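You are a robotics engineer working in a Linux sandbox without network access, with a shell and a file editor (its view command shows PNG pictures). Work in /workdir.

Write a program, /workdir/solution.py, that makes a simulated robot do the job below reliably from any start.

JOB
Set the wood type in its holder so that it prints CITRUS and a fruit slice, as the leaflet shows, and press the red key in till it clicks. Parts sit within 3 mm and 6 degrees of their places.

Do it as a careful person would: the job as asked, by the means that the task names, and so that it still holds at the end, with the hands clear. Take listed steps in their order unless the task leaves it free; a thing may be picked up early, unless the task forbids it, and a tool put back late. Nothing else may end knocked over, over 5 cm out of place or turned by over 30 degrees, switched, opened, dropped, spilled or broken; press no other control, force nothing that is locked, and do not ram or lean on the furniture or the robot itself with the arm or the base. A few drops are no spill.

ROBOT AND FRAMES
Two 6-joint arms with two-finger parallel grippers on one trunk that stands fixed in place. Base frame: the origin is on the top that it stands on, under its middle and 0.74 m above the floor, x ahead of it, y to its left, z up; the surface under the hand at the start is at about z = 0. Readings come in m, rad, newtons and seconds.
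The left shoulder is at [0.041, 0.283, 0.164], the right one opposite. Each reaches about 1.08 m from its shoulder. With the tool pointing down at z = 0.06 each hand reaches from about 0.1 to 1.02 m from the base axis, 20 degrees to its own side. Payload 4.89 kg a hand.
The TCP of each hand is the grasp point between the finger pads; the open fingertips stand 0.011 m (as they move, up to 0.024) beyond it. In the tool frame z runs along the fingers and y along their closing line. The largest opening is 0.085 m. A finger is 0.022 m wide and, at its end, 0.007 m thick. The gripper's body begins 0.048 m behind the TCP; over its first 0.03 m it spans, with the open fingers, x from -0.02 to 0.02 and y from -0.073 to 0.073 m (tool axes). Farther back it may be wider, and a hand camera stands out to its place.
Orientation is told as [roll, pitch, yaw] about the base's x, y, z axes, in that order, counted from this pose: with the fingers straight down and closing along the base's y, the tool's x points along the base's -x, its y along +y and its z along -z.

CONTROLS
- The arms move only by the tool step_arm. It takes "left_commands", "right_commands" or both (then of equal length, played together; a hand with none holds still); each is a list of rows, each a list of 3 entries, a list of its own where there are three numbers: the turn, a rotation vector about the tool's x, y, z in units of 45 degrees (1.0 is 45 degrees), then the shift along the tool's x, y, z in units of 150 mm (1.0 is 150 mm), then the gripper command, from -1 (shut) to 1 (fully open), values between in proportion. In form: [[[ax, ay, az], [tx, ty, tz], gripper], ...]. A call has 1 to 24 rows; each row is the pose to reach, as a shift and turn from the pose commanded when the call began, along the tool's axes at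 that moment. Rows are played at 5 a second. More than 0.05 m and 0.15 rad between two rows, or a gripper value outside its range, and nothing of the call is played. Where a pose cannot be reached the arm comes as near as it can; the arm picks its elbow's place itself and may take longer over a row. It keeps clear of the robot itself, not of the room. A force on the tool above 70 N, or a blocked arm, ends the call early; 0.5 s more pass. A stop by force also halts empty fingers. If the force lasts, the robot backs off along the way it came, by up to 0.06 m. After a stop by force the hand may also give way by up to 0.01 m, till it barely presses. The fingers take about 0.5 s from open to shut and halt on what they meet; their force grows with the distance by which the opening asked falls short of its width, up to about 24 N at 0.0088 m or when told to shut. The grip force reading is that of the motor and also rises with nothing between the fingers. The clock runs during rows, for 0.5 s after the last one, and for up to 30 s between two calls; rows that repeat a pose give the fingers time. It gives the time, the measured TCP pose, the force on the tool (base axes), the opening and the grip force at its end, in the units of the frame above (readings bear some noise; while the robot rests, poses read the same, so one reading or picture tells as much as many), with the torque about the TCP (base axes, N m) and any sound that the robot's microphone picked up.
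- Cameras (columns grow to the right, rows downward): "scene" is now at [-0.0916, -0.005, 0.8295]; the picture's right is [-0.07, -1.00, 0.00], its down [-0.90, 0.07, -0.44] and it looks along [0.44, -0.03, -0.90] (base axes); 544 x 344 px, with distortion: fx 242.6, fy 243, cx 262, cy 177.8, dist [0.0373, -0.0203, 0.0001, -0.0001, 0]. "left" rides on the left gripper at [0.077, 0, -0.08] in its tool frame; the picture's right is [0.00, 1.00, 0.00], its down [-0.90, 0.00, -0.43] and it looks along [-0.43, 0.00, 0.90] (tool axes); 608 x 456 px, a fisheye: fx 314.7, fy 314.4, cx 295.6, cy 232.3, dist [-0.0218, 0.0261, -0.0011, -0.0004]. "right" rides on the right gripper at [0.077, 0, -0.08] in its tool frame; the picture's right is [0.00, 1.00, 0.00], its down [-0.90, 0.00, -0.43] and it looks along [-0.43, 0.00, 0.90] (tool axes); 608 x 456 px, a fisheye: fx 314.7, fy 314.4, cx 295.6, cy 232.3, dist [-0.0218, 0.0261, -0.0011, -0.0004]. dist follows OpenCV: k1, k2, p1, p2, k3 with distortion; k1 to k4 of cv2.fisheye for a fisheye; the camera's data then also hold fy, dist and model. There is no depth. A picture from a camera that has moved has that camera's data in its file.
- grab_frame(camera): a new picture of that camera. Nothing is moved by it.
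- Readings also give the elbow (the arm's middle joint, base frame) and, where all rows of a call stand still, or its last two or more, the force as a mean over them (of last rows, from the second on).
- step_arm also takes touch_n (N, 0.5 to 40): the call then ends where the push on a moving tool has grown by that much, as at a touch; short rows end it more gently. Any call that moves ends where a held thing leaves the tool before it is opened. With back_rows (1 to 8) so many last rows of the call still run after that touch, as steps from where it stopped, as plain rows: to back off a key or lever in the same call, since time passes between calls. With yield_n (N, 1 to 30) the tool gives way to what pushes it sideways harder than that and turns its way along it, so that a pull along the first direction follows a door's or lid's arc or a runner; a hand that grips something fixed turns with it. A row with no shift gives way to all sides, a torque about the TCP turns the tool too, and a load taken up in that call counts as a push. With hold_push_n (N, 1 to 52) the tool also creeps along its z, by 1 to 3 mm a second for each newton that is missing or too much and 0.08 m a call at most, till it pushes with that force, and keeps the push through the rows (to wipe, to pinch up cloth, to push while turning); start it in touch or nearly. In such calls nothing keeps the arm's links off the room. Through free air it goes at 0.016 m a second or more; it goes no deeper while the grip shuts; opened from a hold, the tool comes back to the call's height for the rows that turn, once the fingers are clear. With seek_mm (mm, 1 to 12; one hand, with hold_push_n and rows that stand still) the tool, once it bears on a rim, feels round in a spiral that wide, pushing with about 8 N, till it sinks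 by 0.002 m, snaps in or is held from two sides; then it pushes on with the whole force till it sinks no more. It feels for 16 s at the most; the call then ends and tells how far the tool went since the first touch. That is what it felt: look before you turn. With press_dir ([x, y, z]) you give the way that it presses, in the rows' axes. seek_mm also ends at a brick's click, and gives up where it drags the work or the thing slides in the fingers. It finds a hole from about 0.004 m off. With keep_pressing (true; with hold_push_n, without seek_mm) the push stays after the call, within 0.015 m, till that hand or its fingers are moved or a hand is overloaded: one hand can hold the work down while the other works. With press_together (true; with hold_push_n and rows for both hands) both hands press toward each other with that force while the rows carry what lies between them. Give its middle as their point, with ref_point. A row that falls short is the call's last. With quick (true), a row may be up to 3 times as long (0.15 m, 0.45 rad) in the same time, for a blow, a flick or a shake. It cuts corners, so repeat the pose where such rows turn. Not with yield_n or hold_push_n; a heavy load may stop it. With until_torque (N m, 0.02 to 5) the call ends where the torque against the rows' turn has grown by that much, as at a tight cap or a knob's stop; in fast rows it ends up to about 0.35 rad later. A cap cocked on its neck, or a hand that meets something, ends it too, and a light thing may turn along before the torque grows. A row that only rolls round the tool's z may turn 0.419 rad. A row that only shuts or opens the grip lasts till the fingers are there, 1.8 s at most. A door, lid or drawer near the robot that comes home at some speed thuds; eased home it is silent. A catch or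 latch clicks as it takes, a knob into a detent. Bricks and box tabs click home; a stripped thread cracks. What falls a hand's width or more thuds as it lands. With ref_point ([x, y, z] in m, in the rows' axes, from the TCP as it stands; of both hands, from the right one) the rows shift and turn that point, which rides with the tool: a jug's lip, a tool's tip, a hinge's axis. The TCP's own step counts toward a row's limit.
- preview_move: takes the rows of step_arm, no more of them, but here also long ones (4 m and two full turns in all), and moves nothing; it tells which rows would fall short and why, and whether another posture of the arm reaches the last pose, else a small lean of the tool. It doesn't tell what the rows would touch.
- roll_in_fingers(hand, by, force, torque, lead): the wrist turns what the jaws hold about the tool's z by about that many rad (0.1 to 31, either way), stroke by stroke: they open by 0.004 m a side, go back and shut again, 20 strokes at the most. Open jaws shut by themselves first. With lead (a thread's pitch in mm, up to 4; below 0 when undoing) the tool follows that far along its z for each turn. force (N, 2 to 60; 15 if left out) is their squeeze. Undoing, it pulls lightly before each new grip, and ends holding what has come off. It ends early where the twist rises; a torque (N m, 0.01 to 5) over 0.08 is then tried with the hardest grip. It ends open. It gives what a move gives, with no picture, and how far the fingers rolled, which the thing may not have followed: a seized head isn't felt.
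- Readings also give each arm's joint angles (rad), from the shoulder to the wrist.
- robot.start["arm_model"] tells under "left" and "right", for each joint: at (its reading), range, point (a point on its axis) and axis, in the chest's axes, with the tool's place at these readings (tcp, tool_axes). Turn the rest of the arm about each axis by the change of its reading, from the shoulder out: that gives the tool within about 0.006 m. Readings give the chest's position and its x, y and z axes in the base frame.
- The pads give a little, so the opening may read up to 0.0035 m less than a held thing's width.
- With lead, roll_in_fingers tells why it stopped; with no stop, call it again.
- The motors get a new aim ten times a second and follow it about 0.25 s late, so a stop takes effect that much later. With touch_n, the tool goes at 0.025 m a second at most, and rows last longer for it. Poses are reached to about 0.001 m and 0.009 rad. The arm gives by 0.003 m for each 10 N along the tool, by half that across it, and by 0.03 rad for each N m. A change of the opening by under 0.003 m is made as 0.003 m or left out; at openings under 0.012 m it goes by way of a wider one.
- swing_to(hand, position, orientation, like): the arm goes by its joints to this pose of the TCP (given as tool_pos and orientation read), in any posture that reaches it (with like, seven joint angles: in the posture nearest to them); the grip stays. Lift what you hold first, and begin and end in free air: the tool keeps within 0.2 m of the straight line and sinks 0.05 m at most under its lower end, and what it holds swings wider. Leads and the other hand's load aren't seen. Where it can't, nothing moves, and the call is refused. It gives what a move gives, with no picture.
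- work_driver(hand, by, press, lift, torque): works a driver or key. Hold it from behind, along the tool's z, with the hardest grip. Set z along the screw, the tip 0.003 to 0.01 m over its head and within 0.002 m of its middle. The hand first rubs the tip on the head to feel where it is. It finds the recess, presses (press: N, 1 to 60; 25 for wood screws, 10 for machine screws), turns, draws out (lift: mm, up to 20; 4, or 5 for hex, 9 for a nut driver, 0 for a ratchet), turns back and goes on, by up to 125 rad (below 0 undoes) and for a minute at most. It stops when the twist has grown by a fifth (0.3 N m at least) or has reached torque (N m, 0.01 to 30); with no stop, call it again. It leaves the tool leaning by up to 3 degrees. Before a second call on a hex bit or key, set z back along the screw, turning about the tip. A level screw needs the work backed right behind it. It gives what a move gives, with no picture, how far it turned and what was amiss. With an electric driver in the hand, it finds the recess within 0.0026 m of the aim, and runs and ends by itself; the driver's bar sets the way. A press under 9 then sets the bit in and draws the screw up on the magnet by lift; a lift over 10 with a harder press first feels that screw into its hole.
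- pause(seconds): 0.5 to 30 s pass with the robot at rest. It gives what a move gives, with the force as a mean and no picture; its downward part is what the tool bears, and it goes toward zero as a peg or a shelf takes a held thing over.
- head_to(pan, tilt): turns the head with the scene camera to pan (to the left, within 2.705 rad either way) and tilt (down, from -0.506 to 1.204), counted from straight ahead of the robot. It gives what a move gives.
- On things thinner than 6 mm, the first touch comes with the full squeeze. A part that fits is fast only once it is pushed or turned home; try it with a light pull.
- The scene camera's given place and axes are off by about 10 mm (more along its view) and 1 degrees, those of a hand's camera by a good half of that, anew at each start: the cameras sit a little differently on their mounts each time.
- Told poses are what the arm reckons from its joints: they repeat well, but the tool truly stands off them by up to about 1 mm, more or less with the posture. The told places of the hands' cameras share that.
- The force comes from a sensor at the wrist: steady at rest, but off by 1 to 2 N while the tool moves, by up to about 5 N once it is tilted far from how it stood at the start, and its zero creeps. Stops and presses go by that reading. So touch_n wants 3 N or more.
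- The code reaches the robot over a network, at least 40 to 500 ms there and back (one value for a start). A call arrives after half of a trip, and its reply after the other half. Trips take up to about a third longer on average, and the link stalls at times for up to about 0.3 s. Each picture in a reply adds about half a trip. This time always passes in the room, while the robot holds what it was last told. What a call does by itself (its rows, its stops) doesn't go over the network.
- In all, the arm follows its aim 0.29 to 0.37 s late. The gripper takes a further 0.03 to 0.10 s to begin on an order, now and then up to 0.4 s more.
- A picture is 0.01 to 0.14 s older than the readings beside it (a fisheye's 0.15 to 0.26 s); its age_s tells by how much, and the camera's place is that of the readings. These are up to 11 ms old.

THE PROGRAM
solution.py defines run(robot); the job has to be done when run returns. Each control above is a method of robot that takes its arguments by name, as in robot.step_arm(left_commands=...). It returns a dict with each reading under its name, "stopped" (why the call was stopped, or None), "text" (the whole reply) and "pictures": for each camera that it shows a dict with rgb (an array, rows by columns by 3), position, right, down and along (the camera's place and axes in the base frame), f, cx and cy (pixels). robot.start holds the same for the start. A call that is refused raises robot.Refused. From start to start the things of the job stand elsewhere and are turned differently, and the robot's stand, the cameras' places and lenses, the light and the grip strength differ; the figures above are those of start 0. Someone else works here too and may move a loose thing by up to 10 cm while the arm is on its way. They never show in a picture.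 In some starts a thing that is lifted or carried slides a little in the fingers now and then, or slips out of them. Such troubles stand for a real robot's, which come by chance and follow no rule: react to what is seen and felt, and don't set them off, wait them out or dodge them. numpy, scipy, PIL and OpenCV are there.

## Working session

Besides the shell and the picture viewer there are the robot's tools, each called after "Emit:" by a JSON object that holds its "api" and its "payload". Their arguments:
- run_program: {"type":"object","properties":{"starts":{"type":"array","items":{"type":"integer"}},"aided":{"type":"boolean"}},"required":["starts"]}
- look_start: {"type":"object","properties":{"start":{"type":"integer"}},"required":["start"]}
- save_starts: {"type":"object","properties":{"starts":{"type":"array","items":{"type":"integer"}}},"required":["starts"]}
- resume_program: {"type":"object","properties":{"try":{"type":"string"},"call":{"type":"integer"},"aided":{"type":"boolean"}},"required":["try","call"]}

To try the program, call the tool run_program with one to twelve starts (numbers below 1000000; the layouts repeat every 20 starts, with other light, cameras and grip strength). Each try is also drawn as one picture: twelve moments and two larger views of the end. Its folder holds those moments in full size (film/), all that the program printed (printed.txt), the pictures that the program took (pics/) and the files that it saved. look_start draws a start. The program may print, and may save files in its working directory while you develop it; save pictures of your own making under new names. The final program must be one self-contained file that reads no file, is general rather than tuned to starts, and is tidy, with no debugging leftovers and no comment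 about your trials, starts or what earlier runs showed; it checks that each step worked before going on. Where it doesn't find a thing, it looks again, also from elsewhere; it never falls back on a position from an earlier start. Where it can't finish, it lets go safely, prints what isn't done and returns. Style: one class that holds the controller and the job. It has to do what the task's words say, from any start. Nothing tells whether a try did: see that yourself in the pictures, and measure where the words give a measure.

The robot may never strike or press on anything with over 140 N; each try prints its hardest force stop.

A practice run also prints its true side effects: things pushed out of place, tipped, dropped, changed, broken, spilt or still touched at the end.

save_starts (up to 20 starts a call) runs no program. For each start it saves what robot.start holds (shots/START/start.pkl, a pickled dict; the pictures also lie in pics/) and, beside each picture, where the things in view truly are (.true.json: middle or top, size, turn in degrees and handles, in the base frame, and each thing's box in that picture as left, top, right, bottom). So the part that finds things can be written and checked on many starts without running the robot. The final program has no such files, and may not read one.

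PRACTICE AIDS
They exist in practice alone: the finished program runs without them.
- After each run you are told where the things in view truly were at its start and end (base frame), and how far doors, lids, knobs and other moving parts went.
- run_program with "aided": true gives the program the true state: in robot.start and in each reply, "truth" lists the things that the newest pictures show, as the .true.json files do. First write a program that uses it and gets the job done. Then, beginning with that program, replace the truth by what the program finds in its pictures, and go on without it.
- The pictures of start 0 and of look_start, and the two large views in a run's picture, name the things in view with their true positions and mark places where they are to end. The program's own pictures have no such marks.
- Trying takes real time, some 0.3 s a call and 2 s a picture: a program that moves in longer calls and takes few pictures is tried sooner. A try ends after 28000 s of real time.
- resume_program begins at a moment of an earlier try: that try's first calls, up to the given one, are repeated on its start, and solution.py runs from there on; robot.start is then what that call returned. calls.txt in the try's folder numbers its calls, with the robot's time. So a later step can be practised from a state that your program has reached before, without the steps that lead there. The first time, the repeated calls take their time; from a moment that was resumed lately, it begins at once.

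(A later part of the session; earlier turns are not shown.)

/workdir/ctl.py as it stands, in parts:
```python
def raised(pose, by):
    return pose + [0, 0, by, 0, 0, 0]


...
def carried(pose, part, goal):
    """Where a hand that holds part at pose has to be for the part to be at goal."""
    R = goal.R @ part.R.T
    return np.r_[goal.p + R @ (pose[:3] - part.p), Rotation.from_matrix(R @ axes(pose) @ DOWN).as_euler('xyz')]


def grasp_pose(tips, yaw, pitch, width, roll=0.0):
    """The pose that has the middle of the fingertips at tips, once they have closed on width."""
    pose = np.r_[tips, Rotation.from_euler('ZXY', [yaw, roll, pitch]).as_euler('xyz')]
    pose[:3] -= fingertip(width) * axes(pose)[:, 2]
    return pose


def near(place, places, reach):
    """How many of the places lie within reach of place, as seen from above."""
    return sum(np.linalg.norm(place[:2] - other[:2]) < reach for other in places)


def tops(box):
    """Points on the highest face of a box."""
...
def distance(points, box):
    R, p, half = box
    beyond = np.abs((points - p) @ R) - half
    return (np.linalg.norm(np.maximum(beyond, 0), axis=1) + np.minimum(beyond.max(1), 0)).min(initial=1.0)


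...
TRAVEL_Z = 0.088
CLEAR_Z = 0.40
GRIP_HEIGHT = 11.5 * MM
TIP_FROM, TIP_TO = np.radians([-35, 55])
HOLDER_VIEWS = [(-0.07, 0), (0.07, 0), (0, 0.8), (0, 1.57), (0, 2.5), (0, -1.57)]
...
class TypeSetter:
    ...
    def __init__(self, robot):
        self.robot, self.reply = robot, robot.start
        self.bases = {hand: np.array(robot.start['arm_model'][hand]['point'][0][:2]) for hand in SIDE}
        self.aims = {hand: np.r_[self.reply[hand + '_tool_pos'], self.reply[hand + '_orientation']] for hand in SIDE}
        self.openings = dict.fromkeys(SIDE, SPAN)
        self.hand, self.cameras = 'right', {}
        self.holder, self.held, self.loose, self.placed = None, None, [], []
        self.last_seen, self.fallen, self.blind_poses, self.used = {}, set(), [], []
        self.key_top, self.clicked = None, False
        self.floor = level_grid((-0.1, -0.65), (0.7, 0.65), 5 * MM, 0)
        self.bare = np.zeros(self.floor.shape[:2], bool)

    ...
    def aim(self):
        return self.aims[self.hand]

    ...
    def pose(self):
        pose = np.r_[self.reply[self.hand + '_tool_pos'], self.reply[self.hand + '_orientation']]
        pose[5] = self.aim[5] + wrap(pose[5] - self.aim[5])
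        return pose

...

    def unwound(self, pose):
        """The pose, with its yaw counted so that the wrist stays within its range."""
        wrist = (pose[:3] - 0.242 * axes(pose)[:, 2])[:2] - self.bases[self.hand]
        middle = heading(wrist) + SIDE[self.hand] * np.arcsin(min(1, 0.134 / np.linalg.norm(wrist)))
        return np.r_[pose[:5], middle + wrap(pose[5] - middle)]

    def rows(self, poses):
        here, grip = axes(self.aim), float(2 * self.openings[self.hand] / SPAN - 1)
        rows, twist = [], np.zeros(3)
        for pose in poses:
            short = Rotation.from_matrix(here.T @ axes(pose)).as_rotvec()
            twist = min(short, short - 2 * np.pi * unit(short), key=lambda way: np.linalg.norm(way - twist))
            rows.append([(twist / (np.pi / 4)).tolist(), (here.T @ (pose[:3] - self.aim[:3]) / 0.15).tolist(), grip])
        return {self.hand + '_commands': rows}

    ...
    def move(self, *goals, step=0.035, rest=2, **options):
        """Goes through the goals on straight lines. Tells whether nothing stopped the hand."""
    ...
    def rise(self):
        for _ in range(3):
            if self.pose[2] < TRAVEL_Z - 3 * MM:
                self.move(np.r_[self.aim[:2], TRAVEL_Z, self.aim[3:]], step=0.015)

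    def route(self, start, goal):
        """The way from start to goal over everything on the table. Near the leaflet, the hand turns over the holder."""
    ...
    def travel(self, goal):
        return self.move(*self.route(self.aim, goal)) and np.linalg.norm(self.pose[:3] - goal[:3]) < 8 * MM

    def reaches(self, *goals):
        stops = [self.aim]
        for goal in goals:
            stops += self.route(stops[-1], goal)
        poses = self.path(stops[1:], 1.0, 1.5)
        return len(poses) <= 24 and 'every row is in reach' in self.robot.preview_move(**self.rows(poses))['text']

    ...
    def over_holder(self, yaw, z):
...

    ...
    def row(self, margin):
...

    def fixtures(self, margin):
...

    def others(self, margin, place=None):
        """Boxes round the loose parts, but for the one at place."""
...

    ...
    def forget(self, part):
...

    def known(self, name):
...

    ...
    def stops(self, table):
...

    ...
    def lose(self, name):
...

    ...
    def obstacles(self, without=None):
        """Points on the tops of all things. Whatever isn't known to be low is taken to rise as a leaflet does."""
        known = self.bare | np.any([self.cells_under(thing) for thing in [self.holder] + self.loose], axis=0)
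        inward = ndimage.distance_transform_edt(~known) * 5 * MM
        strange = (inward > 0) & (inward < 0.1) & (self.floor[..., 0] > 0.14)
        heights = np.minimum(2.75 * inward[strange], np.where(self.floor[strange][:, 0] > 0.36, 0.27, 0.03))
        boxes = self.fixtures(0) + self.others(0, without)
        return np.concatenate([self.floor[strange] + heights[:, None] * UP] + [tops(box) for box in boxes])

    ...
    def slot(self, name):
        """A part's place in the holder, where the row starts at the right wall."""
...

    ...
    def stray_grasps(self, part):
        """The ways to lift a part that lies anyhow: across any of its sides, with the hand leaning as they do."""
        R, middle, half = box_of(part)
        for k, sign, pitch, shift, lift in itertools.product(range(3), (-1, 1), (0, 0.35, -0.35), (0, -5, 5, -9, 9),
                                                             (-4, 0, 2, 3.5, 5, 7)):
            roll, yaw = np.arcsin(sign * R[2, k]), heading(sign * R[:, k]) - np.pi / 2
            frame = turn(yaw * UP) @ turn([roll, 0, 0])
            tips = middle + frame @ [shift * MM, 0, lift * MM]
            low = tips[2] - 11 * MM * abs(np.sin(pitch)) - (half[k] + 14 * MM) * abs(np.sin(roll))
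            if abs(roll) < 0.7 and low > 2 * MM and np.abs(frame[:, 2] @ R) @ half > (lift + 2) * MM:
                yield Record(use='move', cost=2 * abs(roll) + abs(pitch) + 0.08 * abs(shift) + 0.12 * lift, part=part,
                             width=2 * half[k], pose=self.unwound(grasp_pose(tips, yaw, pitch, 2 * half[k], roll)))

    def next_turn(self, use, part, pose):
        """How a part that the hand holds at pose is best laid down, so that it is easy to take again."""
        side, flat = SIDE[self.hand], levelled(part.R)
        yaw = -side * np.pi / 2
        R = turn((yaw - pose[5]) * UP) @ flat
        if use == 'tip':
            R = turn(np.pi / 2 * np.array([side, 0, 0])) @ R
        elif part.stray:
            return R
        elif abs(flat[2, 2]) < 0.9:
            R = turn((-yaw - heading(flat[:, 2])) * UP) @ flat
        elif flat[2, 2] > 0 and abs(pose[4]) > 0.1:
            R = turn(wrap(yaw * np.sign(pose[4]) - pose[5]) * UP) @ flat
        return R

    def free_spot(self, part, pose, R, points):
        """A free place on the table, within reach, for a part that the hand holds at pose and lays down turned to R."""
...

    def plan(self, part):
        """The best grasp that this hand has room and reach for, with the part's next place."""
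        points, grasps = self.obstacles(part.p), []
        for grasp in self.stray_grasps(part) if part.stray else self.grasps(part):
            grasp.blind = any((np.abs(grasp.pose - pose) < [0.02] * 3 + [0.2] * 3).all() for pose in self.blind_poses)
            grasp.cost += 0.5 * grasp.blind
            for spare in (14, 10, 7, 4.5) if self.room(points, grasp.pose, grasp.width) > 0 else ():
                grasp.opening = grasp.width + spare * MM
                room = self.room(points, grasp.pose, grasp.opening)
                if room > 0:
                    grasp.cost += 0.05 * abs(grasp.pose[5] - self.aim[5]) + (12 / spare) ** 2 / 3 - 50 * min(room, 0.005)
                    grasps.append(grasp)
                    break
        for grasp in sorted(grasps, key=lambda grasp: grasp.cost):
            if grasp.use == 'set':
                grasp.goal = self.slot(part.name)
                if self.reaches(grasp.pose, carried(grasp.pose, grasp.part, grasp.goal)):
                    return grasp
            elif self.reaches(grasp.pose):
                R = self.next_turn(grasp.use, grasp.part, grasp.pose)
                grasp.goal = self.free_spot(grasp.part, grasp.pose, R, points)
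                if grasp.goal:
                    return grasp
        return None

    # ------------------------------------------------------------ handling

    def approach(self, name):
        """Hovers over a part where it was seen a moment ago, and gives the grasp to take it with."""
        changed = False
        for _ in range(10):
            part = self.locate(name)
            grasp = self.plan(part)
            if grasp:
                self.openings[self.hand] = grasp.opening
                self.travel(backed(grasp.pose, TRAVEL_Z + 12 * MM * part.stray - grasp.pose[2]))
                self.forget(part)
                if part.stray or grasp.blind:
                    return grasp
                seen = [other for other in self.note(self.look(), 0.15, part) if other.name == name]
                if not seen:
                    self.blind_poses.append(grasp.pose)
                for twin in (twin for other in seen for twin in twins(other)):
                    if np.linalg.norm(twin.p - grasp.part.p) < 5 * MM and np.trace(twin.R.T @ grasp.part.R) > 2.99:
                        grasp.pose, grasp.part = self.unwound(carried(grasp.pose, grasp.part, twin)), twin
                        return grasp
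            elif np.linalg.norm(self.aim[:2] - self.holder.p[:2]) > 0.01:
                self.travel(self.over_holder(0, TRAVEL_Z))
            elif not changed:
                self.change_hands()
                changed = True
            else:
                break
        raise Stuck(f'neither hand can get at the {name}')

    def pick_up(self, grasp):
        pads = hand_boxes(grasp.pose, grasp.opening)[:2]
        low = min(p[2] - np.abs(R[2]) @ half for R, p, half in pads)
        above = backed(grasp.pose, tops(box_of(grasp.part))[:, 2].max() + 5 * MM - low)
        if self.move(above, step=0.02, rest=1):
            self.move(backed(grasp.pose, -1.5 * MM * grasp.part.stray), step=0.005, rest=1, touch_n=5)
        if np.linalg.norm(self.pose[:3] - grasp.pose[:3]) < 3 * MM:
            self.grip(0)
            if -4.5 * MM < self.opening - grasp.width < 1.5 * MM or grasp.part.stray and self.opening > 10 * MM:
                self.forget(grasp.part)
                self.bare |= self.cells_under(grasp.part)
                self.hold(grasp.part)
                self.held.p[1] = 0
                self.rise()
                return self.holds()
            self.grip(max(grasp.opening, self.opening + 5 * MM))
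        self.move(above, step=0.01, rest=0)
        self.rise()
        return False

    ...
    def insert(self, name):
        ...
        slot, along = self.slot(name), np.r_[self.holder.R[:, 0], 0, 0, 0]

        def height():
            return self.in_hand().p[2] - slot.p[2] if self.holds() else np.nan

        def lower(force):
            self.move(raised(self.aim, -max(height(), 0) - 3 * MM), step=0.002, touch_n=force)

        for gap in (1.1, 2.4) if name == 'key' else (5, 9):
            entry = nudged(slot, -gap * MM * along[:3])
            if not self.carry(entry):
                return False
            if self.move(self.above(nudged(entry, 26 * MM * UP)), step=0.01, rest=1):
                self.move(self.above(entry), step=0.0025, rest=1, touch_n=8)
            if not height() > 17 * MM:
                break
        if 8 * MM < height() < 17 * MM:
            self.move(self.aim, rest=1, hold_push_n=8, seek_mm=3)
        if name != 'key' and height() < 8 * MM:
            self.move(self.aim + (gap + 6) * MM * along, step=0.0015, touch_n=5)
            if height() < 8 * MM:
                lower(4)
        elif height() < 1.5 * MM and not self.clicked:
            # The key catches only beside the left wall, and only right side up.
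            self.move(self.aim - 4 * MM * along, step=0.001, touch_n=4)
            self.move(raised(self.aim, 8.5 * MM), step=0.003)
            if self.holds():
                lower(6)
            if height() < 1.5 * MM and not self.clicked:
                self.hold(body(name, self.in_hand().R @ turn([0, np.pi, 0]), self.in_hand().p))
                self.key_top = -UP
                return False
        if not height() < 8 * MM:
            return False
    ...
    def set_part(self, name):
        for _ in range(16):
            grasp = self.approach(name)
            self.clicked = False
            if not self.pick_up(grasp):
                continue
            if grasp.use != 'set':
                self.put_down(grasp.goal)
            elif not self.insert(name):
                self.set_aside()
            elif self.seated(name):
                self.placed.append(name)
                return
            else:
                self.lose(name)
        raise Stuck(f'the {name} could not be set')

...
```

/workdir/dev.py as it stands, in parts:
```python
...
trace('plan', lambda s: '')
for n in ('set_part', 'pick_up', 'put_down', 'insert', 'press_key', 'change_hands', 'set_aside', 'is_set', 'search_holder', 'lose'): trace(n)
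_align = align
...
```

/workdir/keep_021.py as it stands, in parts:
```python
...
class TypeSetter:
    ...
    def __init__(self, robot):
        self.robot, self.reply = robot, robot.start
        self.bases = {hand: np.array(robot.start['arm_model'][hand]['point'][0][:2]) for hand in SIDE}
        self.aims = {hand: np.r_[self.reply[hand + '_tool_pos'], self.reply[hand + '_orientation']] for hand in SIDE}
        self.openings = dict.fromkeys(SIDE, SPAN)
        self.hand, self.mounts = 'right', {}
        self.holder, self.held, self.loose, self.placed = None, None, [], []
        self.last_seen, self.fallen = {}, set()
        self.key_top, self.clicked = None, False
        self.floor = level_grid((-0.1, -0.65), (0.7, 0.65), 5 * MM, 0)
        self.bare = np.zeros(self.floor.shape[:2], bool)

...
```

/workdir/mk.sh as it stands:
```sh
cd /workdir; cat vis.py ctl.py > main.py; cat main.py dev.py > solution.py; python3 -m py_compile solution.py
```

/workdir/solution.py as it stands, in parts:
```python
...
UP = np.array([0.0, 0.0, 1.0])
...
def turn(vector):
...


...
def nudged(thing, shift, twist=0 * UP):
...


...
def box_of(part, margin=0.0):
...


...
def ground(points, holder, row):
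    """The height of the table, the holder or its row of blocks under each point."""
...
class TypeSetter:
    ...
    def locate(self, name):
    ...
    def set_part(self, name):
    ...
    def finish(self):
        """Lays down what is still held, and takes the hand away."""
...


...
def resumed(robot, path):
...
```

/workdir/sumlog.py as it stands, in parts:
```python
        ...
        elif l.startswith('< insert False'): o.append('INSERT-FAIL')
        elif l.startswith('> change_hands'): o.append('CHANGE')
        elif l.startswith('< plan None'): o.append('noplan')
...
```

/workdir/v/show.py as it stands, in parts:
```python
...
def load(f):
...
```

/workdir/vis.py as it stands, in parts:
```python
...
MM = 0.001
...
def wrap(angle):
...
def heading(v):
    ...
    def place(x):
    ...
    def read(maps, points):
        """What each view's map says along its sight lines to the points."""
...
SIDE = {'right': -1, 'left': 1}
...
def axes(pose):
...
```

View /workdir/v/a.png

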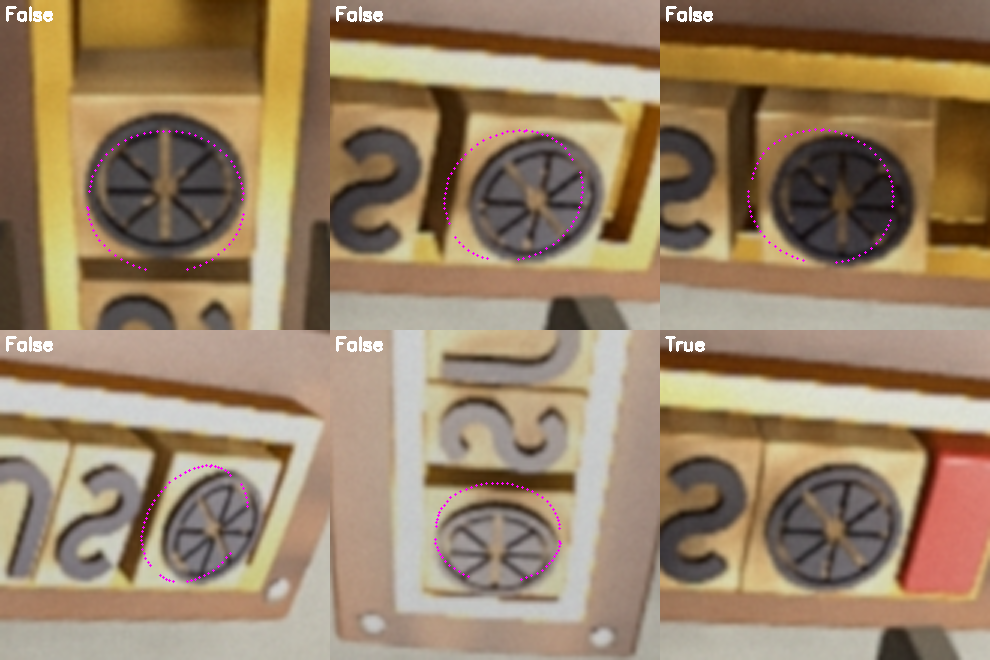

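```bash
cd /workdir; python3 - <<'E'
c=open('ctl.py').read()
old=c[c.index('    def unwound('):c.index('    def rows(')]
new='''    def winding(self, pose):
        """How far the last joint is turned from its middle at pose."""
        wrist = (pose[:3] - 0.242 * axes(pose)[:, 2])[:2] - self.bases[self.hand]
        return wrap(pose[5] - heading(wrist) - SIDE[self.hand] * np.arcsin(min(1, 0.134 / np.linalg.norm(wrist))))

    def unwound(self, pose):
        """The pose, with its yaw counted so that the wrist stays within its range."""
        return np.r_[pose[:5], wrap(pose[5] - self.winding(pose)) + self.winding(pose)]

'''
c=c.replace(old,new)
c=c.replace("""            stops += self.route(stops[-1], goal)
""","""            if abs(self.winding(goal)) > WRIST_RANGE:
                return False
            stops += self.route(stops[-1], goal)
""")
c=c.replace("CLEAR_Z = 0.40\n","CLEAR_Z = 0.40\nWRIST_RANGE = 3.0\n")
old=c[c.index('    def plan(self'):c.index('    # ------------------------------------------------------------ handling')]
new='''    def ranked(self, grasps, points):
        """The grasps that there is room for, the best first, and only one for each use and turn of the hand."""
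        roomy, best = [], {}
        for grasp in grasps:
            grasp.blind = any((np.abs(grasp.pose - pose) < [0.02] * 3 + [0.2] * 3).all() for pose in self.blind_poses)
            grasp.cost += 0.5 * grasp.blind + 0.05 * abs(grasp.pose[5] - self.aim[5])
            for spare in (14, 10, 7, 4.5) if self.room(points, grasp.pose, grasp.width) > 0 else ():
                grasp.opening = grasp.width + spare * MM
                room = self.room(points, grasp.pose, grasp.opening)
                if room > 0:
                    grasp.cost += (12 / spare) ** 2 / 3 - 50 * min(room, 0.005)
                    roomy.append(grasp)
                    break
        for grasp in sorted(roomy, key=lambda grasp: grasp.cost):
            best.setdefault((grasp.use, *grasp.pose[3:].round(2), *grasp.part.R[0].round(2)), grasp)
        return best.values()

    def plan(self, part):
        """The best grasp that this hand has room and reach for, with the part's next place."""
        points = self.obstacles(part.p)
        for grasps in (() if part.stray else self.grasps(part), self.stray_grasps(part)):
            for grasp in self.ranked(grasps, points):
                if grasp.use == 'set':
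                    grasp.goal = self.slot(part.name)
                    if self.reaches(grasp.pose, carried(grasp.pose, grasp.part, grasp.goal)):
                        return grasp
                elif self.reaches(grasp.pose):
                    R = self.next_turn(grasp.use, grasp.part, grasp.pose)
                    grasp.goal = self.free_spot(grasp.part, grasp.pose, R, points)
                    if grasp.goal:
                        return grasp
        return None

'''
c=c.replace(old,new)
c=c.replace("yield Record(use='move', cost=2 * abs(roll)","yield Record(use='free', cost=2 * abs(roll)")
c=c.replace("        elif part.stray:\n            return R","        elif use == 'free':\n            return R")
c=c.replace("-1.5 * MM * grasp.part.stray)","-1.5 * MM * (grasp.use == 'free'))")
c=c.replace('"""The ways to lift a part that lies anyhow: across','"""The ways to free a part that lies anyhow: across')
c=c.replace("""        for gap in (1.1, 2.4) if""","""        def slide(by):
            goal = self.aim + by * along
            for force in (4, 6):
                self.move(self.aim + ((goal - self.aim) @ along) * along, step=0.0015, touch_n=force)

        for gap in (1.1, 2.4) if""")
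c=c.replace("            self.move(self.aim + (gap + 6) * MM * along, step=0.0015, touch_n=5)\n","            slide((gap + 6) * MM)\n")
c=c.replace("            self.move(self.aim - 4 * MM * along, step=0.001, touch_n=4)\n","            slide(-4 * MM)\n")
open('ctl.py','w').write(c)
E
sh mk.sh; cd v; cat > a7.py <<'E'
from show import *
import re,glob
job,shot=load('025_start42/s194'); job.hand='right'; job.reaches=lambda *a:True
g=job.plan(job.known('T')); print(g.use,np.round(g.pose,4),g.opening,g.cost)
for f in sorted(glob.glob('/workdir/runs/025_start43/s*.pkl'))[::3]:
    job,_=load(f[14:-4]); j=job.reply[job.hand+'_joint angles'][-1]; w=job.winding(job.pose)
    if abs(w)>1.2: print((round(j,2),round(w,2),round(job.pose[4],1)),end=' ')
E
python3 a7.py | sed 's/np.float64//g'
```

```text
free [ 0.296  -0.0035  0.0423  0.      0.     -2.2975] 0.034 1.0201521841401409
(2.5, (-2.5), (0.0)) (-1.57, (1.57), (0.0)) (3.06, (-3.06), (0.0)) (-1.95, (1.95), (-0.0)) (2.5, (-2.5), (0.0)) (2.5, (-2.5), (-0.0)) (2.33, (-2.34), (0.0)) (-1.57, (1.57), (-0.0)) (2.5, (-2.5), (0.0)) (3.0, (-3.0), (-0.0)) (1.99, (-1.99), (-0.0)) (1.9, (-1.9), (0.0)) (2.5, (-2.5), (0.0)) (-1.57, (1.57), (0.0)) (-2.46, (2.46), (-0.0)) 
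```

```bash
cd /workdir; sh mk.sh; cat >> solution.py <<'E'
def run(robot):
    job = resumed(robot, '/workdir/runs/025_start42/s173.pkl'); job.reply = job.robot.pause(seconds=0.5)
    job.last_seen['T'] = job.holder.p
    try: job.set_part('T')
    except Exception: print(traceback.format_exc()[-300:])
    job.finish()
E
```

```text
(no output)
```

Emit:
{"api": "resume_program", "payload": {"try": "025_start42", "call": 173}}

```text
start 42: the program ran to its end; ended at 701 s after 132 calls; force stops 2, the hardest at 70 N; side effects: none; picture: runs/026_start42/film.png
truly, at the start (base frame, m): letter c block middle [0.329, 0.317, 0.012], turned 159.0 degrees; letter i block middle [0.271, -0.156, 0.012], turned 4.0 degrees; letter t block middle [0.403, -0.052, 0.012], turned -64.0 degrees; letter r block middle [0.385, 0.14, 0.012], turned -163.0 degrees; letter u block middle [0.316, -0.124, 0.012], turned 84.0 degrees; letter s block middle [0.324, 0.105, 0.012], turned 109.0 degrees; fruit slice block middle [0.183, 0.304, 0.012], turned -36.0 degrees; locking key middle [0.131, -0.083, 0.008], turned -79.0 degrees; leaflet middle [0.548, 0.071, 0.133], turned -84.0 degrees; letter o block middle [0.277, 0.292, 0.012], turned -93.0 degrees; letter e block middle [0.216, -0.201, 0.012], turned -95.0 degrees
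truly, at the end (base frame, m): letter c block middle [0.239, -0.022, 0.033], turned -88.0 degrees; letter i block middle [0.238, -0.005, 0.033], turned -88.0 degrees; letter t block middle [0.238, 0.011, 0.033], turned -88.0 degrees; letter r block middle [0.385, 0.14, 0.012], turned -163.0 degrees; letter u block middle [0.316, -0.124, 0.012], turned 84.0 degrees; letter s block middle [0.324, 0.105, 0.012], turned 109.0 degrees; fruit slice block middle [0.183, 0.304, 0.012], turned -36.0 degrees; locking key middle [0.131, -0.083, 0.008], turned -79.0 degrees; letter e block middle [0.216, -0.201, 0.012], turned -95.0 degrees; leaflet middle [0.548, 0.071, 0.133], turned -84.0 degrees; letter o block middle [0.277, 0.292, 0.012], turned -93.0 degrees; yellow whole pan middle [0.271, -0.312, 0.006], turned -96.0 degrees; pink whole pan middle [0.206, -0.314, 0.006], turned -85.0 degrees; orange whole pan middle [0.274, -0.366, 0.006], turned -96.0 degrees; purple whole pan middle [0.208, -0.368, 0.006], turned -93.0 degrees
truly, parts that move: white card box inner wall turns from 90 (shut) to 0 (open) degrees: -0 at the start, -0 to -0 on the way, -0 at the end; white card box wall top turns from 90 (shut) to 0 (open) degrees: -0 at the start, -0 to -0 on the way, -0 at the end; white card box front wall turns from 90 (shut) to 0 (open) degrees: -0 at the start, -0 to -0 on the way, -0 at the end
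```

```bash
cd /workdir; python3 sumlog.py '026_*'; grep -n "stopped in" runs/026_start42/log.txt | grep -v TOUCH | cut -c1-260; n=$(grep -n "stopped in" runs/026_start42/log.txt | grep -v "TOUCH\|left the tool" | head -1 | cut -d: -f1); sed -n "$((n-16)),$((n+8))p" runs/026_start42/log.txt | cut -c1-180
```

```text
026_start42  |  T: STRAYsc0.83 free MISS free MISS free STOP#43[ the force on the tool passed its limit at 70 N (the reading] MISS free STOP#53[ the force on the tool passed its limit at 70 N (the reading] MISS free STOP#68[ the held thing left the tool [('stops so far', '2, the hard] STRAYsc-0.27 move tip set 
57:      #43 t500.5 r n3 [296.8, -3.3, 45.0] [0.2, 0.2, -41.5] o24.0 F[-1.0, -0.2, 3.2] T[-0.12, -0.02, 0.0]  stopped in row 3 (right hand): the force on the tool passed its limit at 70 N (the readings are from after the stop) [('stops so far', '1, the hardest
69:      #53 t518.1 r n3 [296.4, -3.1, 45.4] [0.0, -0.1, -41.5] o24.0 F[-0.2, 0.0, 2.2] T[0.03, -0.03, 0.0]  stopped in row 3 (right hand): the force on the tool passed its limit at 70 N (the readings are from after the stop) [('stops so far', '2, the hardest 
89:      #68 t547.0 r n2 [320.4, -0.7, 83.7] [0.3, -0.4, 90.0] o0.0 F[-0.5, 0.4, -0.2] T[-0.04, -0.06, 0.0]  stopped in row 1 (right hand): the held thing left the tool [('stops so far', '2, the hardest at 70 N')]
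> pick_up free T@[296.0, -3.6, 10.0]/[0.0, 0.0, -41.3] pose [296.0, -3.6, 42.1] [0.0, 0.0, -41.0] open 44
      #30 t477.1 r n3 [295.9, -3.8, 49.6] [0.1, 0.1, -41.2] o44.0 F[-0.7, 0.4, 0.4] T[-0.03, -0.08, 0.01]   
      #31 t479.0 r n3 [295.6, -3.8, 40.9] [0.1, 0.1, -41.2] o44.0 F[-0.1, 0.1, 0.3] T[0.0, -0.01, 0.01] {'touch_n': 5}  
      #32 t481.1 r n3 [296.3, -3.4, 44.5] [0.1, -0.2, -41.1] o24.0 F[-0.6, -1.3, 9.7] T[-0.09, 0.03, 0.01]   
      #33 t483.5 r n3 [296.4, -3.3, 44.5] [0.1, -0.2, -41.1] o44.0 F[-0.9, 0.2, -0.3] T[-0.03, -0.1, -0.01]   
      #34 t484.9 r n1 [296.0, -4.0, 46.6] [-0.2, 0.0, -41.6] o44.0 F[-0.4, 0.6, -0.8] T[-0.07, -0.04, -0.01]   
      #35 t487.1 r n5 [296.0, -4.0, 84.5] [-0.2, 0.0, -41.5] o44.0 F[-0.2, 0.2, -0.8] T[-0.01, -0.01, -0.02]   
      #36 t488.9 r n3 [296.0, -4.1, 87.5] [-0.2, 0.0, -41.5] o44.0 F[-0.2, 0.2, -0.7] T[-0.03, -0.01, -0.01]   
< pick_up False  cpu0.0
< plan free T@[296.0, -3.6, 10.0]/[0.0, 0.0, -41.3] sc0.92 su0.97 pose [296.0, -3.6, 42.1] [0.0, 0.0, -41.0] open 44  cpu2.3
      #39 t494.0 r n3 [295.8, -3.1, 87.5] [-0.2, 0.0, -41.5] o44.0 F[-0.4, 0.3, -0.8] T[-0.04, -0.04, -0.01]   
< look shot s040 cpu0.0
< note [T@[296.8, -3.7, 10.0]/[0.0, 0.0, -41.6] sc0.91 su1.00; S@[324.7, 104.5, 10.0]/[0.0, 0.0, 108.9] sc0.90 su1.00]  cpu0.5
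> pick_up free T@[296.8, -3.7, 10.0]/[0.0, 0.0, -41.6] pose [296.8, -3.7, 42.1] [0.0, 0.0, -42.0] open 44
      #41 t497.0 r n3 [296.7, -3.6, 50.1] [-0.2, 0.0, -41.5] o44.0 F[-0.5, 0.3, -0.4] T[-0.04, -0.05, 0.01]   
      #42 t498.8 r n3 [296.6, -3.7, 41.0] [-0.2, 0.0, -41.5] o44.0 F[-0.1, 0.5, 0.7] T[-0.06, 0.0, 0.01] {'touch_n': 5}  
      #43 t500.5 r n3 [296.8, -3.3, 45.0] [0.2, 0.2, -41.5] o24.0 F[-1.0, -0.2, 3.2] T[-0.12, -0.02, 0.0]  stopped in row 3 (right hand): the force on the tool passed its limit at 
      #44 t502.4 r n3 [296.7, -3.6, 43.9] [0.2, 0.2, -41.5] o43.6 F[-0.3, 0.3, -0.4] T[-0.04, -0.02, 0.01]   [('stops so far', '1, the hardest at 70 N')]
      #45 t503.9 r n1 [297.0, -4.5, 49.2] [-0.1, -0.2, -41.5] o43.6 F[-0.3, 0.4, -0.4] T[-0.05, -0.02, -0.01]   [('stops so far', '1, the hardest at 70 N')]
      #46 t506.0 r n5 [297.1, -4.1, 87.6] [-0.1, -0.2, -41.5] o43.6 F[-0.7, 0.4, -0.3] T[-0.05, -0.09, -0.01]   [('stops so far', '1, the hardest at 70 N')]
< pick_up False  cpu0.0
< plan free T@[296.8, -3.7, 10.0]/[0.0, 0.0, -41.6] sc0.91 su1.00 pose [296.8, -3.7, 42.1] [0.0, 0.0, -42.0] open 44  cpu2.3
      #49 t511.2 r n3 [297.1, -4.0, 87.6] [-0.1, -0.2, -41.5] o43.6 F[-0.7, 0.3, -0.6] T[-0.04, -0.08, -0.01]   [('stops so far', '1, the hardest at 70 N')]
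< look shot s050 cpu0.0
< note [T@[296.7, -3.5, 10.0]/[0.0, 0.0, -41.6] sc0.92 su0.97; S@[324.7, 104.6, 10.0]/[0.0, 0.0, 108.8] sc0.90 su0.99]  cpu0.5
```

```bash
cd /workdir; python3 - <<'E'
c=open('ctl.py').read()
c=c.replace("(-4, 0, 2, 3.5, 5, 7)):","(-4, -2, 0, 2, 4)):").replace("@ half > (lift + 2) * MM:","@ half > (lift + 7) * MM:")
c=c.replace("""        boxes = self.fixtures(0) + self.others(0, without)
        return np.concatenate([self.floor[strange] + heights[:, None] * UP] + [tops(box) for box in boxes])""","""        fixed = np.concatenate([tops(box) for box in self.fixtures(-1e-6)])
        fixed[:, 2] = ground(fixed, self.holder, self.row(0))
        return np.concatenate([self.floor[strange] + heights[:, None] * UP, fixed, *map(tops, self.others(0, without))])""")
c=c.replace("""            grasp.blind = any((np.abs(grasp.pose - pose) < [0.02] * 3 + [0.2] * 3).all() for pose in self.blind_poses)
            grasp.cost += 0.5 * grasp.blind + 0.05 * abs(grasp.pose[5] - self.aim[5])
            for spare in (14, 10, 7, 4.5) if self.room(points, grasp.pose, grasp.width) > 0 else ():""","""            grasp.blind, misses = [sum((np.abs(grasp.pose - pose) < [0.015] * 3 + [0.2] * 3).all() for pose in poses)
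                                   for poses in (self.blind_poses, self.missed_poses)]
            grasp.cost += 0.5 * grasp.blind + misses + 0.05 * abs(grasp.pose[5] - self.aim[5])
            for spare in (14, 10, 7, 4.5) if misses < 3 and self.room(points, grasp.pose, grasp.width) > 0 else ():""")
c=c.replace("self.last_seen, self.fallen, self.blind_poses, self.used = {}, set(), [], []","self.last_seen, self.fallen = {}, set()\n        self.blind_poses, self.missed_poses, self.used = [], [], []")
c=c.replace("""            if not self.pick_up(grasp):
                continue
            if grasp.use != 'set':""","""            if not self.pick_up(grasp):
                self.missed_poses.append(grasp.pose)
            elif grasp.use != 'set':""")
c=c.replace("""            elif np.linalg.norm(self.aim[:2] - self.holder.p[:2]) > 0.01:
                self.travel(self.over_holder(0, TRAVEL_Z))
""","""            elif not self.ranked(self.stray_grasps(part), self.obstacles(part.p)):
                self.drag(part)
            elif not near(self.aim, [self.holder.p], 0.01):
                self.travel(self.over_holder(0, TRAVEL_Z))
""")
c=c.replace('''    def pick_up(self, grasp):''','''    def drag(self, part):
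        """Draws a part that is hemmed in toward the open, with the shut fingers resting on it."""
        points, top = self.obstacles(part.p), tops(box_of(part)).mean(0)
        walls = points[points[:, 2] > 2 * part.p[2] - top[2] + 7 * MM]
        way = max((turn(angle * UP) @ self.holder.R[:, 0] for angle in np.radians(np.arange(0, 360, 15))),
                  key=lambda way: sum(distance(walls, box_of(nudged(part, by * MM * way))) for by in (5, 15, 25)))
        poses = [self.unwound(grasp_pose(top - 3 * MM * way, heading(way) + k * np.pi / 2, 0, 0)) for k in range(4)]
        for pose in sorted(poses, key=lambda pose: -self.room(points, pose, 0)):
            if self.room(points, pose, 0) > 0 and self.reaches(pose):
                self.openings[self.hand] = 0
                self.travel(raised(pose, 12 * MM))
                self.move(raised(pose, -5 * MM), step=0.002, touch_n=3)
                self.move(self.aim + np.r_[25 * way - UP, 0, 0, 0] * MM, step=0.003, touch_n=12)
                self.rise()
                break
        self.forget(part)
        self.lose(part.name)

    def pick_up(self, grasp):''')
open('ctl.py','w').write(c)
d=open('dev.py').read()
d=d.replace("'search_holder', 'lose')","'search_holder', 'lose', 'drag')")
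open('dev.py','w').write(d)
d=open('sumlog.py').read()
d=d.replace("        elif l.startswith('> change_hands')","        elif l.startswith('> drag'): o.append('DRAG')\n        elif l.startswith('> change_hands')")
open('sumlog.py','w').write(d)
E
sh mk.sh; cat >> solution.py <<'E'
def run(robot):
    job = resumed(robot, '/workdir/runs/025_start42/s173.pkl'); job.reply = job.robot.pause(seconds=0.5)
    job.last_seen['T'] = job.holder.p; job.missed_poses = []
    try: job.set_part('T')
    except Exception: print(traceback.format_exc()[-300:])
    job.finish()
E
```

```text
(no output)
```

Emit:
{"api": "resume_program", "payload": {"try": "025_start42", "call": 173}}

```text
start 42: the program ran to its end; ended at 524 s after 48 calls; force stops 0; side effects: none; picture: runs/027_start42/film.png
truly, at the start (base frame, m): letter c block middle [0.329, 0.317, 0.012], turned 159.0 degrees; letter i block middle [0.271, -0.156, 0.012], turned 4.0 degrees; letter t block middle [0.403, -0.052, 0.012], turned -64.0 degrees; letter r block middle [0.385, 0.14, 0.012], turned -163.0 degrees; letter u block middle [0.316, -0.124, 0.012], turned 84.0 degrees; letter s block middle [0.324, 0.105, 0.012], turned 109.0 degrees; fruit slice block middle [0.183, 0.304, 0.012], turned -36.0 degrees; locking key middle [0.131, -0.083, 0.008], turned -79.0 degrees; leaflet middle [0.548, 0.071, 0.133], turned -84.0 degrees; letter o block middle [0.277, 0.292, 0.012], turned -93.0 degrees; letter e block middle [0.216, -0.201, 0.012], turned -95.0 degrees
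truly, at the end (base frame, m): letter c block middle [0.239, -0.022, 0.033], turned -88.0 degrees; letter i block middle [0.238, -0.005, 0.033], turned -88.0 degrees; letter t block middle [0.238, 0.011, 0.033], turned -88.0 degrees; letter r block middle [0.385, 0.14, 0.012], turned -163.0 degrees; letter u block middle [0.316, -0.124, 0.012], turned 84.0 degrees; letter s block middle [0.324, 0.105, 0.012], turned 109.0 degrees; fruit slice block middle [0.183, 0.304, 0.012], turned -36.0 degrees; locking key middle [0.131, -0.083, 0.008], turned -79.0 degrees; letter e block middle [0.216, -0.201, 0.012], turned -95.0 degrees; leaflet middle [0.548, 0.071, 0.133], turned -84.0 degrees; letter o block middle [0.277, 0.292, 0.012], turned -93.0 degrees; yellow whole pan middle [0.271, -0.312, 0.006], turned -96.0 degrees; pink whole pan middle [0.206, -0.314, 0.006], turned -85.0 degrees; orange whole pan middle [0.274, -0.366, 0.006], turned -96.0 degrees; purple whole pan middle [0.208, -0.368, 0.006], turned -93.0 degrees
```

```bash
cd /workdir; python3 sumlog.py '027_*'; grep -A8 "> drag" runs/027_start42/log.txt | cut -c1-170; grep "stray\|> pick_up" runs/027_start42/log.txt | cut -c1-150
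```

```text
027_start42  |  T: STRAYsc0.83 free set 
    stray T@[296.1, -3.5, 10.0]/[0.0, 1.5, -43.1] sc0.83
> pick_up free T@[296.3, -2.8, 10.0]/[0.0, 0.0, -41.6] pose [307.7, 10.0, 31.8] [-0.0, 20.0, 48.0] open 34
> pick_up set T@[320.1, -0.5, 10.0]/[0.0, 0.0, -0.2] pose [317.1, -0.5, 35.1] [0.0, 0.0, -0.0] open 44
```

```bash
cd /workdir; sh mk.sh; cat >> solution.py <<'E'
def run(robot):
    job = resumed(robot, '/workdir/runs/025_start42/s173.pkl'); job.reply = job.robot.pause(seconds=0.5)
    job.last_seen['T'] = job.holder.p; job.missed_poses = []
    try:
        for n in ('T', 'key', 'S'): job.drag(job.locate(n))
    except Exception: print(traceback.format_exc()[-300:])
    job.finish()
E
```

```text
(no output)
```

Emit:
{"api": "resume_program", "payload": {"try": "025_start42", "call": 173}}

```text
start 42: the program ran to its end; ended at 500 s after 32 calls; force stops 0; side effects: none; picture: runs/028_start42/film.png
truly, at the start (base frame, m): letter c block middle [0.329, 0.317, 0.012], turned 159.0 degrees; letter i block middle [0.271, -0.156, 0.012], turned 4.0 degrees; letter t block middle [0.403, -0.052, 0.012], turned -64.0 degrees; letter r block middle [0.385, 0.14, 0.012], turned -163.0 degrees; letter u block middle [0.316, -0.124, 0.012], turned 84.0 degrees; letter s block middle [0.324, 0.105, 0.012], turned 109.0 degrees; fruit slice block middle [0.183, 0.304, 0.012], turned -36.0 degrees; locking key middle [0.131, -0.083, 0.008], turned -79.0 degrees; leaflet middle [0.548, 0.071, 0.133], turned -84.0 degrees; letter o block middle [0.277, 0.292, 0.012], turned -93.0 degrees; letter e block middle [0.216, -0.201, 0.012], turned -95.0 degrees
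truly, at the end (base frame, m): letter c block middle [0.239, -0.022, 0.033], turned -88.0 degrees; letter i block middle [0.238, -0.005, 0.033], turned -88.0 degrees; letter t block middle [0.297, -0.003, 0.012], turned -39.0 degrees; letter r block middle [0.385, 0.14, 0.012], turned -163.0 degrees; letter u block middle [0.316, -0.124, 0.012], turned 84.0 degrees; letter s block middle [0.327, 0.105, 0.012], turned 112.0 degrees; fruit slice block middle [0.183, 0.304, 0.012], turned -36.0 degrees; locking key middle [0.113, -0.089, 0.008], turned -176.0 degrees; leaflet middle [0.548, 0.071, 0.133], turned -84.0 degrees; letter o block middle [0.277, 0.292, 0.012], turned -93.0 degrees; letter e block middle [0.216, -0.201, 0.012], turned -95.0 degrees
```

```bash
cd /workdir; grep -A5 "> drag" runs/028_start42/log.txt | cut -c1-150
```

```text
> drag T@[296.2, -3.3, 10.0]/[0.0, 0.0, -41.5] sc0.98 su0.99
      #16 t451.5 r n7 [293.7, -3.3, 59.8] [0.1, 0.1, -88.3] o0.0 F[-0.6, 0.4, 0.0] T[-0.06, -0.07, 0.01]   
      #17 t454.3 r n11 [293.2, -3.3, 47.3] [0.1, 0.1, -88.3] o0.0 F[-0.6, 0.5, 0.7] T[-0.05, -0.07, 0.01] {'touch_n': 3} stopped in row 8 (right hand)
      #18 t457.7 r n11 [318.9, -2.5, 48.1] [0.1, 0.2, -88.3] o0.0 F[-0.6, -0.1, 6.0] T[0.02, -0.03, -0.01] {'touch_n': 12}  
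      #19 t459.8 r n5 [318.1, -2.8, 87.5] [0.1, 0.1, -88.4] o0.0 F[-1.0, 0.1, -0.4] T[0.0, -0.14, -0.01]   
> lose T
--
> drag key@[130.0, -84.0, 8.0]/[-103.2, 90.0, 0.0] sc0.96 su0.95
      #21 t466.4 r n24 [212.8, -49.0, 88.1] [0.5, 0.0, 75.0] o0.0 F[-0.3, 0.7, -0.5] T[-0.08, -0.01, 0.0]   
      #22 t472.0 r n22 [133.2, -83.9, 52.6] [-0.1, 0.0, -162.7] o0.0 F[-0.4, 0.4, 0.4] T[-0.05, -0.04, 0.01]   
      #23 t474.9 r n11 [133.1, -83.2, 39.8] [-0.1, 0.0, -162.8] o0.0 F[-0.4, 0.2, 0.5] T[-0.02, -0.07, 0.01] {'touch_n': 3} stopped in row 9 (right ha
      #24 t478.3 r n11 [109.8, -90.2, 39.9] [-0.1, 0.0, -162.7] o0.0 F[1.1, 0.5, 3.1] T[-0.02, 0.02, 0.01] {'touch_n': 12}  
      #25 t480.6 r n6 [108.9, -90.9, 88.2] [-0.1, 0.0, -162.8] o0.0 F[-0.8, 0.2, -0.8] T[-0.02, -0.11, -0.01]   
--
> drag S@[324.7, 104.0, 10.0]/[0.0, 0.0, 108.1] sc0.93 su0.98
      #27 t487.2 r n24 [315.3, 98.3, 86.8] [-0.3, 0.2, 38.5] o0.0 F[-0.5, 0.5, -0.4] T[-0.06, -0.06, -0.01]   
      #28 t489.2 r n4 [323.7, 105.9, 58.7] [-0.3, 0.1, 31.7] o0.0 F[-0.2, 0.7, 0.0] T[-0.08, -0.02, 0.01]   
      #29 t491.9 r n11 [323.9, 106.1, 47.3] [-0.3, 0.1, 31.7] o0.0 F[0.0, 0.3, 0.8] T[-0.02, 0.01, 0.02] {'touch_n': 3} stopped in row 8 (right hand):
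      #30 t495.4 r n11 [337.2, 85.5, 47.6] [-0.2, 0.0, 31.8] o0.0 F[-1.4, -0.3, 3.1] T[-0.13, -0.07, 0.01] {'touch_n': 12}  
      #31 t497.5 r n5 [337.3, 85.1, 88.1] [-0.2, 0.0, 31.8] o0.0 F[-0.4, 0.2, -0.7] T[-0.01, -0.02, -0.01]   
```

```bash
cd /workdir; python3 - <<'E'
c=open('ctl.py').read()
old=c[c.index('    def drag(self'):c.index('    def pick_up(self')]
new='''    def shove(self, part):
        """Pushes a part that is hemmed in toward the open, with the shut fingers."""
        points, (R, middle, half) = self.obstacles(part.p), box_of(part)
        depth, pushes = np.abs(R[2]) @ half, []
        walls = points[points[:, 2] > middle[2] - depth + 5 * MM]
        for angle, bite, quarter in itertools.product(np.radians(np.arange(0, 360, 30)), (10, 5, 2.5), range(4)):
            way = turn(angle * UP) @ self.holder.R[:, 0]
            tips = middle - (np.abs(way @ R) @ half + (13 - quarter % 2 * 4) * MM) * way + (depth - bite * MM) * UP
            pose = self.unwound(grasp_pose(tips, heading(way) + quarter * np.pi / 2, 0, 0))
            gaps = [distance(walls, box_of(nudged(part, by * MM * way))) for by in (0, 5, 15, 25)]
            if min(gaps) > min(gaps[0], 0) - MM and self.room(points, pose, 0) > 0:
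                pushes.append((sum(gaps) + bite * MM, pose, way))
        for _, pose, way in sorted(pushes, key=lambda push: -push[0])[:8]:
            if self.reaches(pose):
                self.openings[self.hand] = 0
                self.travel(raised(pose, 15 * MM))
                self.move(pose, step=0.003, touch_n=3)
                self.move(self.aim + np.r_[28 * MM * way, 0, 0, 0], step=0.003, touch_n=5)
                self.rise()
                break
        self.forget(part)
        self.lose(part.name)

'''
c=c.replace(old,new).replace("self.drag(part)","self.shove(part)")
open('ctl.py','w').write(c)
E
sed -i "s/'drag'/'shove'/" dev.py; sed -i "s/> drag'): o.append('DRAG')/> shove'): o.append('SHOVE')/" sumlog.py
sh mk.sh; cat >> solution.py <<'E'
def run(robot):
    job = resumed(robot, '/workdir/runs/025_start42/s173.pkl'); job.reply = job.robot.pause(seconds=0.5)
    job.last_seen['T'] = job.holder.p; job.missed_poses = []
    try:
        for n in ('T',): job.shove(job.locate(n))
    except Exception: print(traceback.format_exc()[-300:])
    job.finish()
E
```

```text
(no output)
```

Emit:
{"api": "resume_program", "payload": {"try": "025_start42", "call": 173}}

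```text
start 42: the program ran to its end; ended at 470 s after 21 calls; force stops 0; side effects: none; picture: runs/029_start42/film.png
truly, at the start (base frame, m): letter c block middle [0.329, 0.317, 0.012], turned 159.0 degrees; letter i block middle [0.271, -0.156, 0.012], turned 4.0 degrees; letter t block middle [0.403, -0.052, 0.012], turned -64.0 degrees; letter r block middle [0.385, 0.14, 0.012], turned -163.0 degrees; letter u block middle [0.316, -0.124, 0.012], turned 84.0 degrees; letter s block middle [0.324, 0.105, 0.012], turned 109.0 degrees; fruit slice block middle [0.183, 0.304, 0.012], turned -36.0 degrees; locking key middle [0.131, -0.083, 0.008], turned -79.0 degrees; leaflet middle [0.548, 0.071, 0.133], turned -84.0 degrees; letter o block middle [0.277, 0.292, 0.012], turned -93.0 degrees; letter e block middle [0.216, -0.201, 0.012], turned -95.0 degrees
truly, at the end (base frame, m): letter c block middle [0.239, -0.022, 0.033], turned -88.0 degrees; letter i block middle [0.238, -0.005, 0.033], turned -88.0 degrees; letter t block middle [0.318, -0.014, 0.012], turned -40.0 degrees; letter r block middle [0.385, 0.14, 0.012], turned -163.0 degrees; letter u block middle [0.316, -0.124, 0.012], turned 84.0 degrees; letter s block middle [0.324, 0.105, 0.012], turned 109.0 degrees; fruit slice block middle [0.183, 0.304, 0.012], turned -36.0 degrees; locking key middle [0.131, -0.083, 0.008], turned -79.0 degrees; leaflet middle [0.548, 0.071, 0.133], turned -84.0 degrees; letter e block middle [0.216, -0.201, 0.012], turned -95.0 degrees; letter o block middle [0.277, 0.292, 0.012], turned -93.0 degrees; yellow whole pan middle [0.271, -0.312, 0.006], turned -96.0 degrees; pink whole pan middle [0.206, -0.314, 0.006],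 turned -85.0 degrees; orange whole pan middle [0.274, -0.366, 0.006], turned -96.0 degrees; purple whole pan middle [0.208, -0.368, 0.006], turned -93.0 degrees; blue whole pan middle [0.341, -0.39, 0.006], turned -81.0 degrees
```

```bash
cd /workdir
sh mk.sh; cp solution.py keep_030.py
```

```text
(no output)
```

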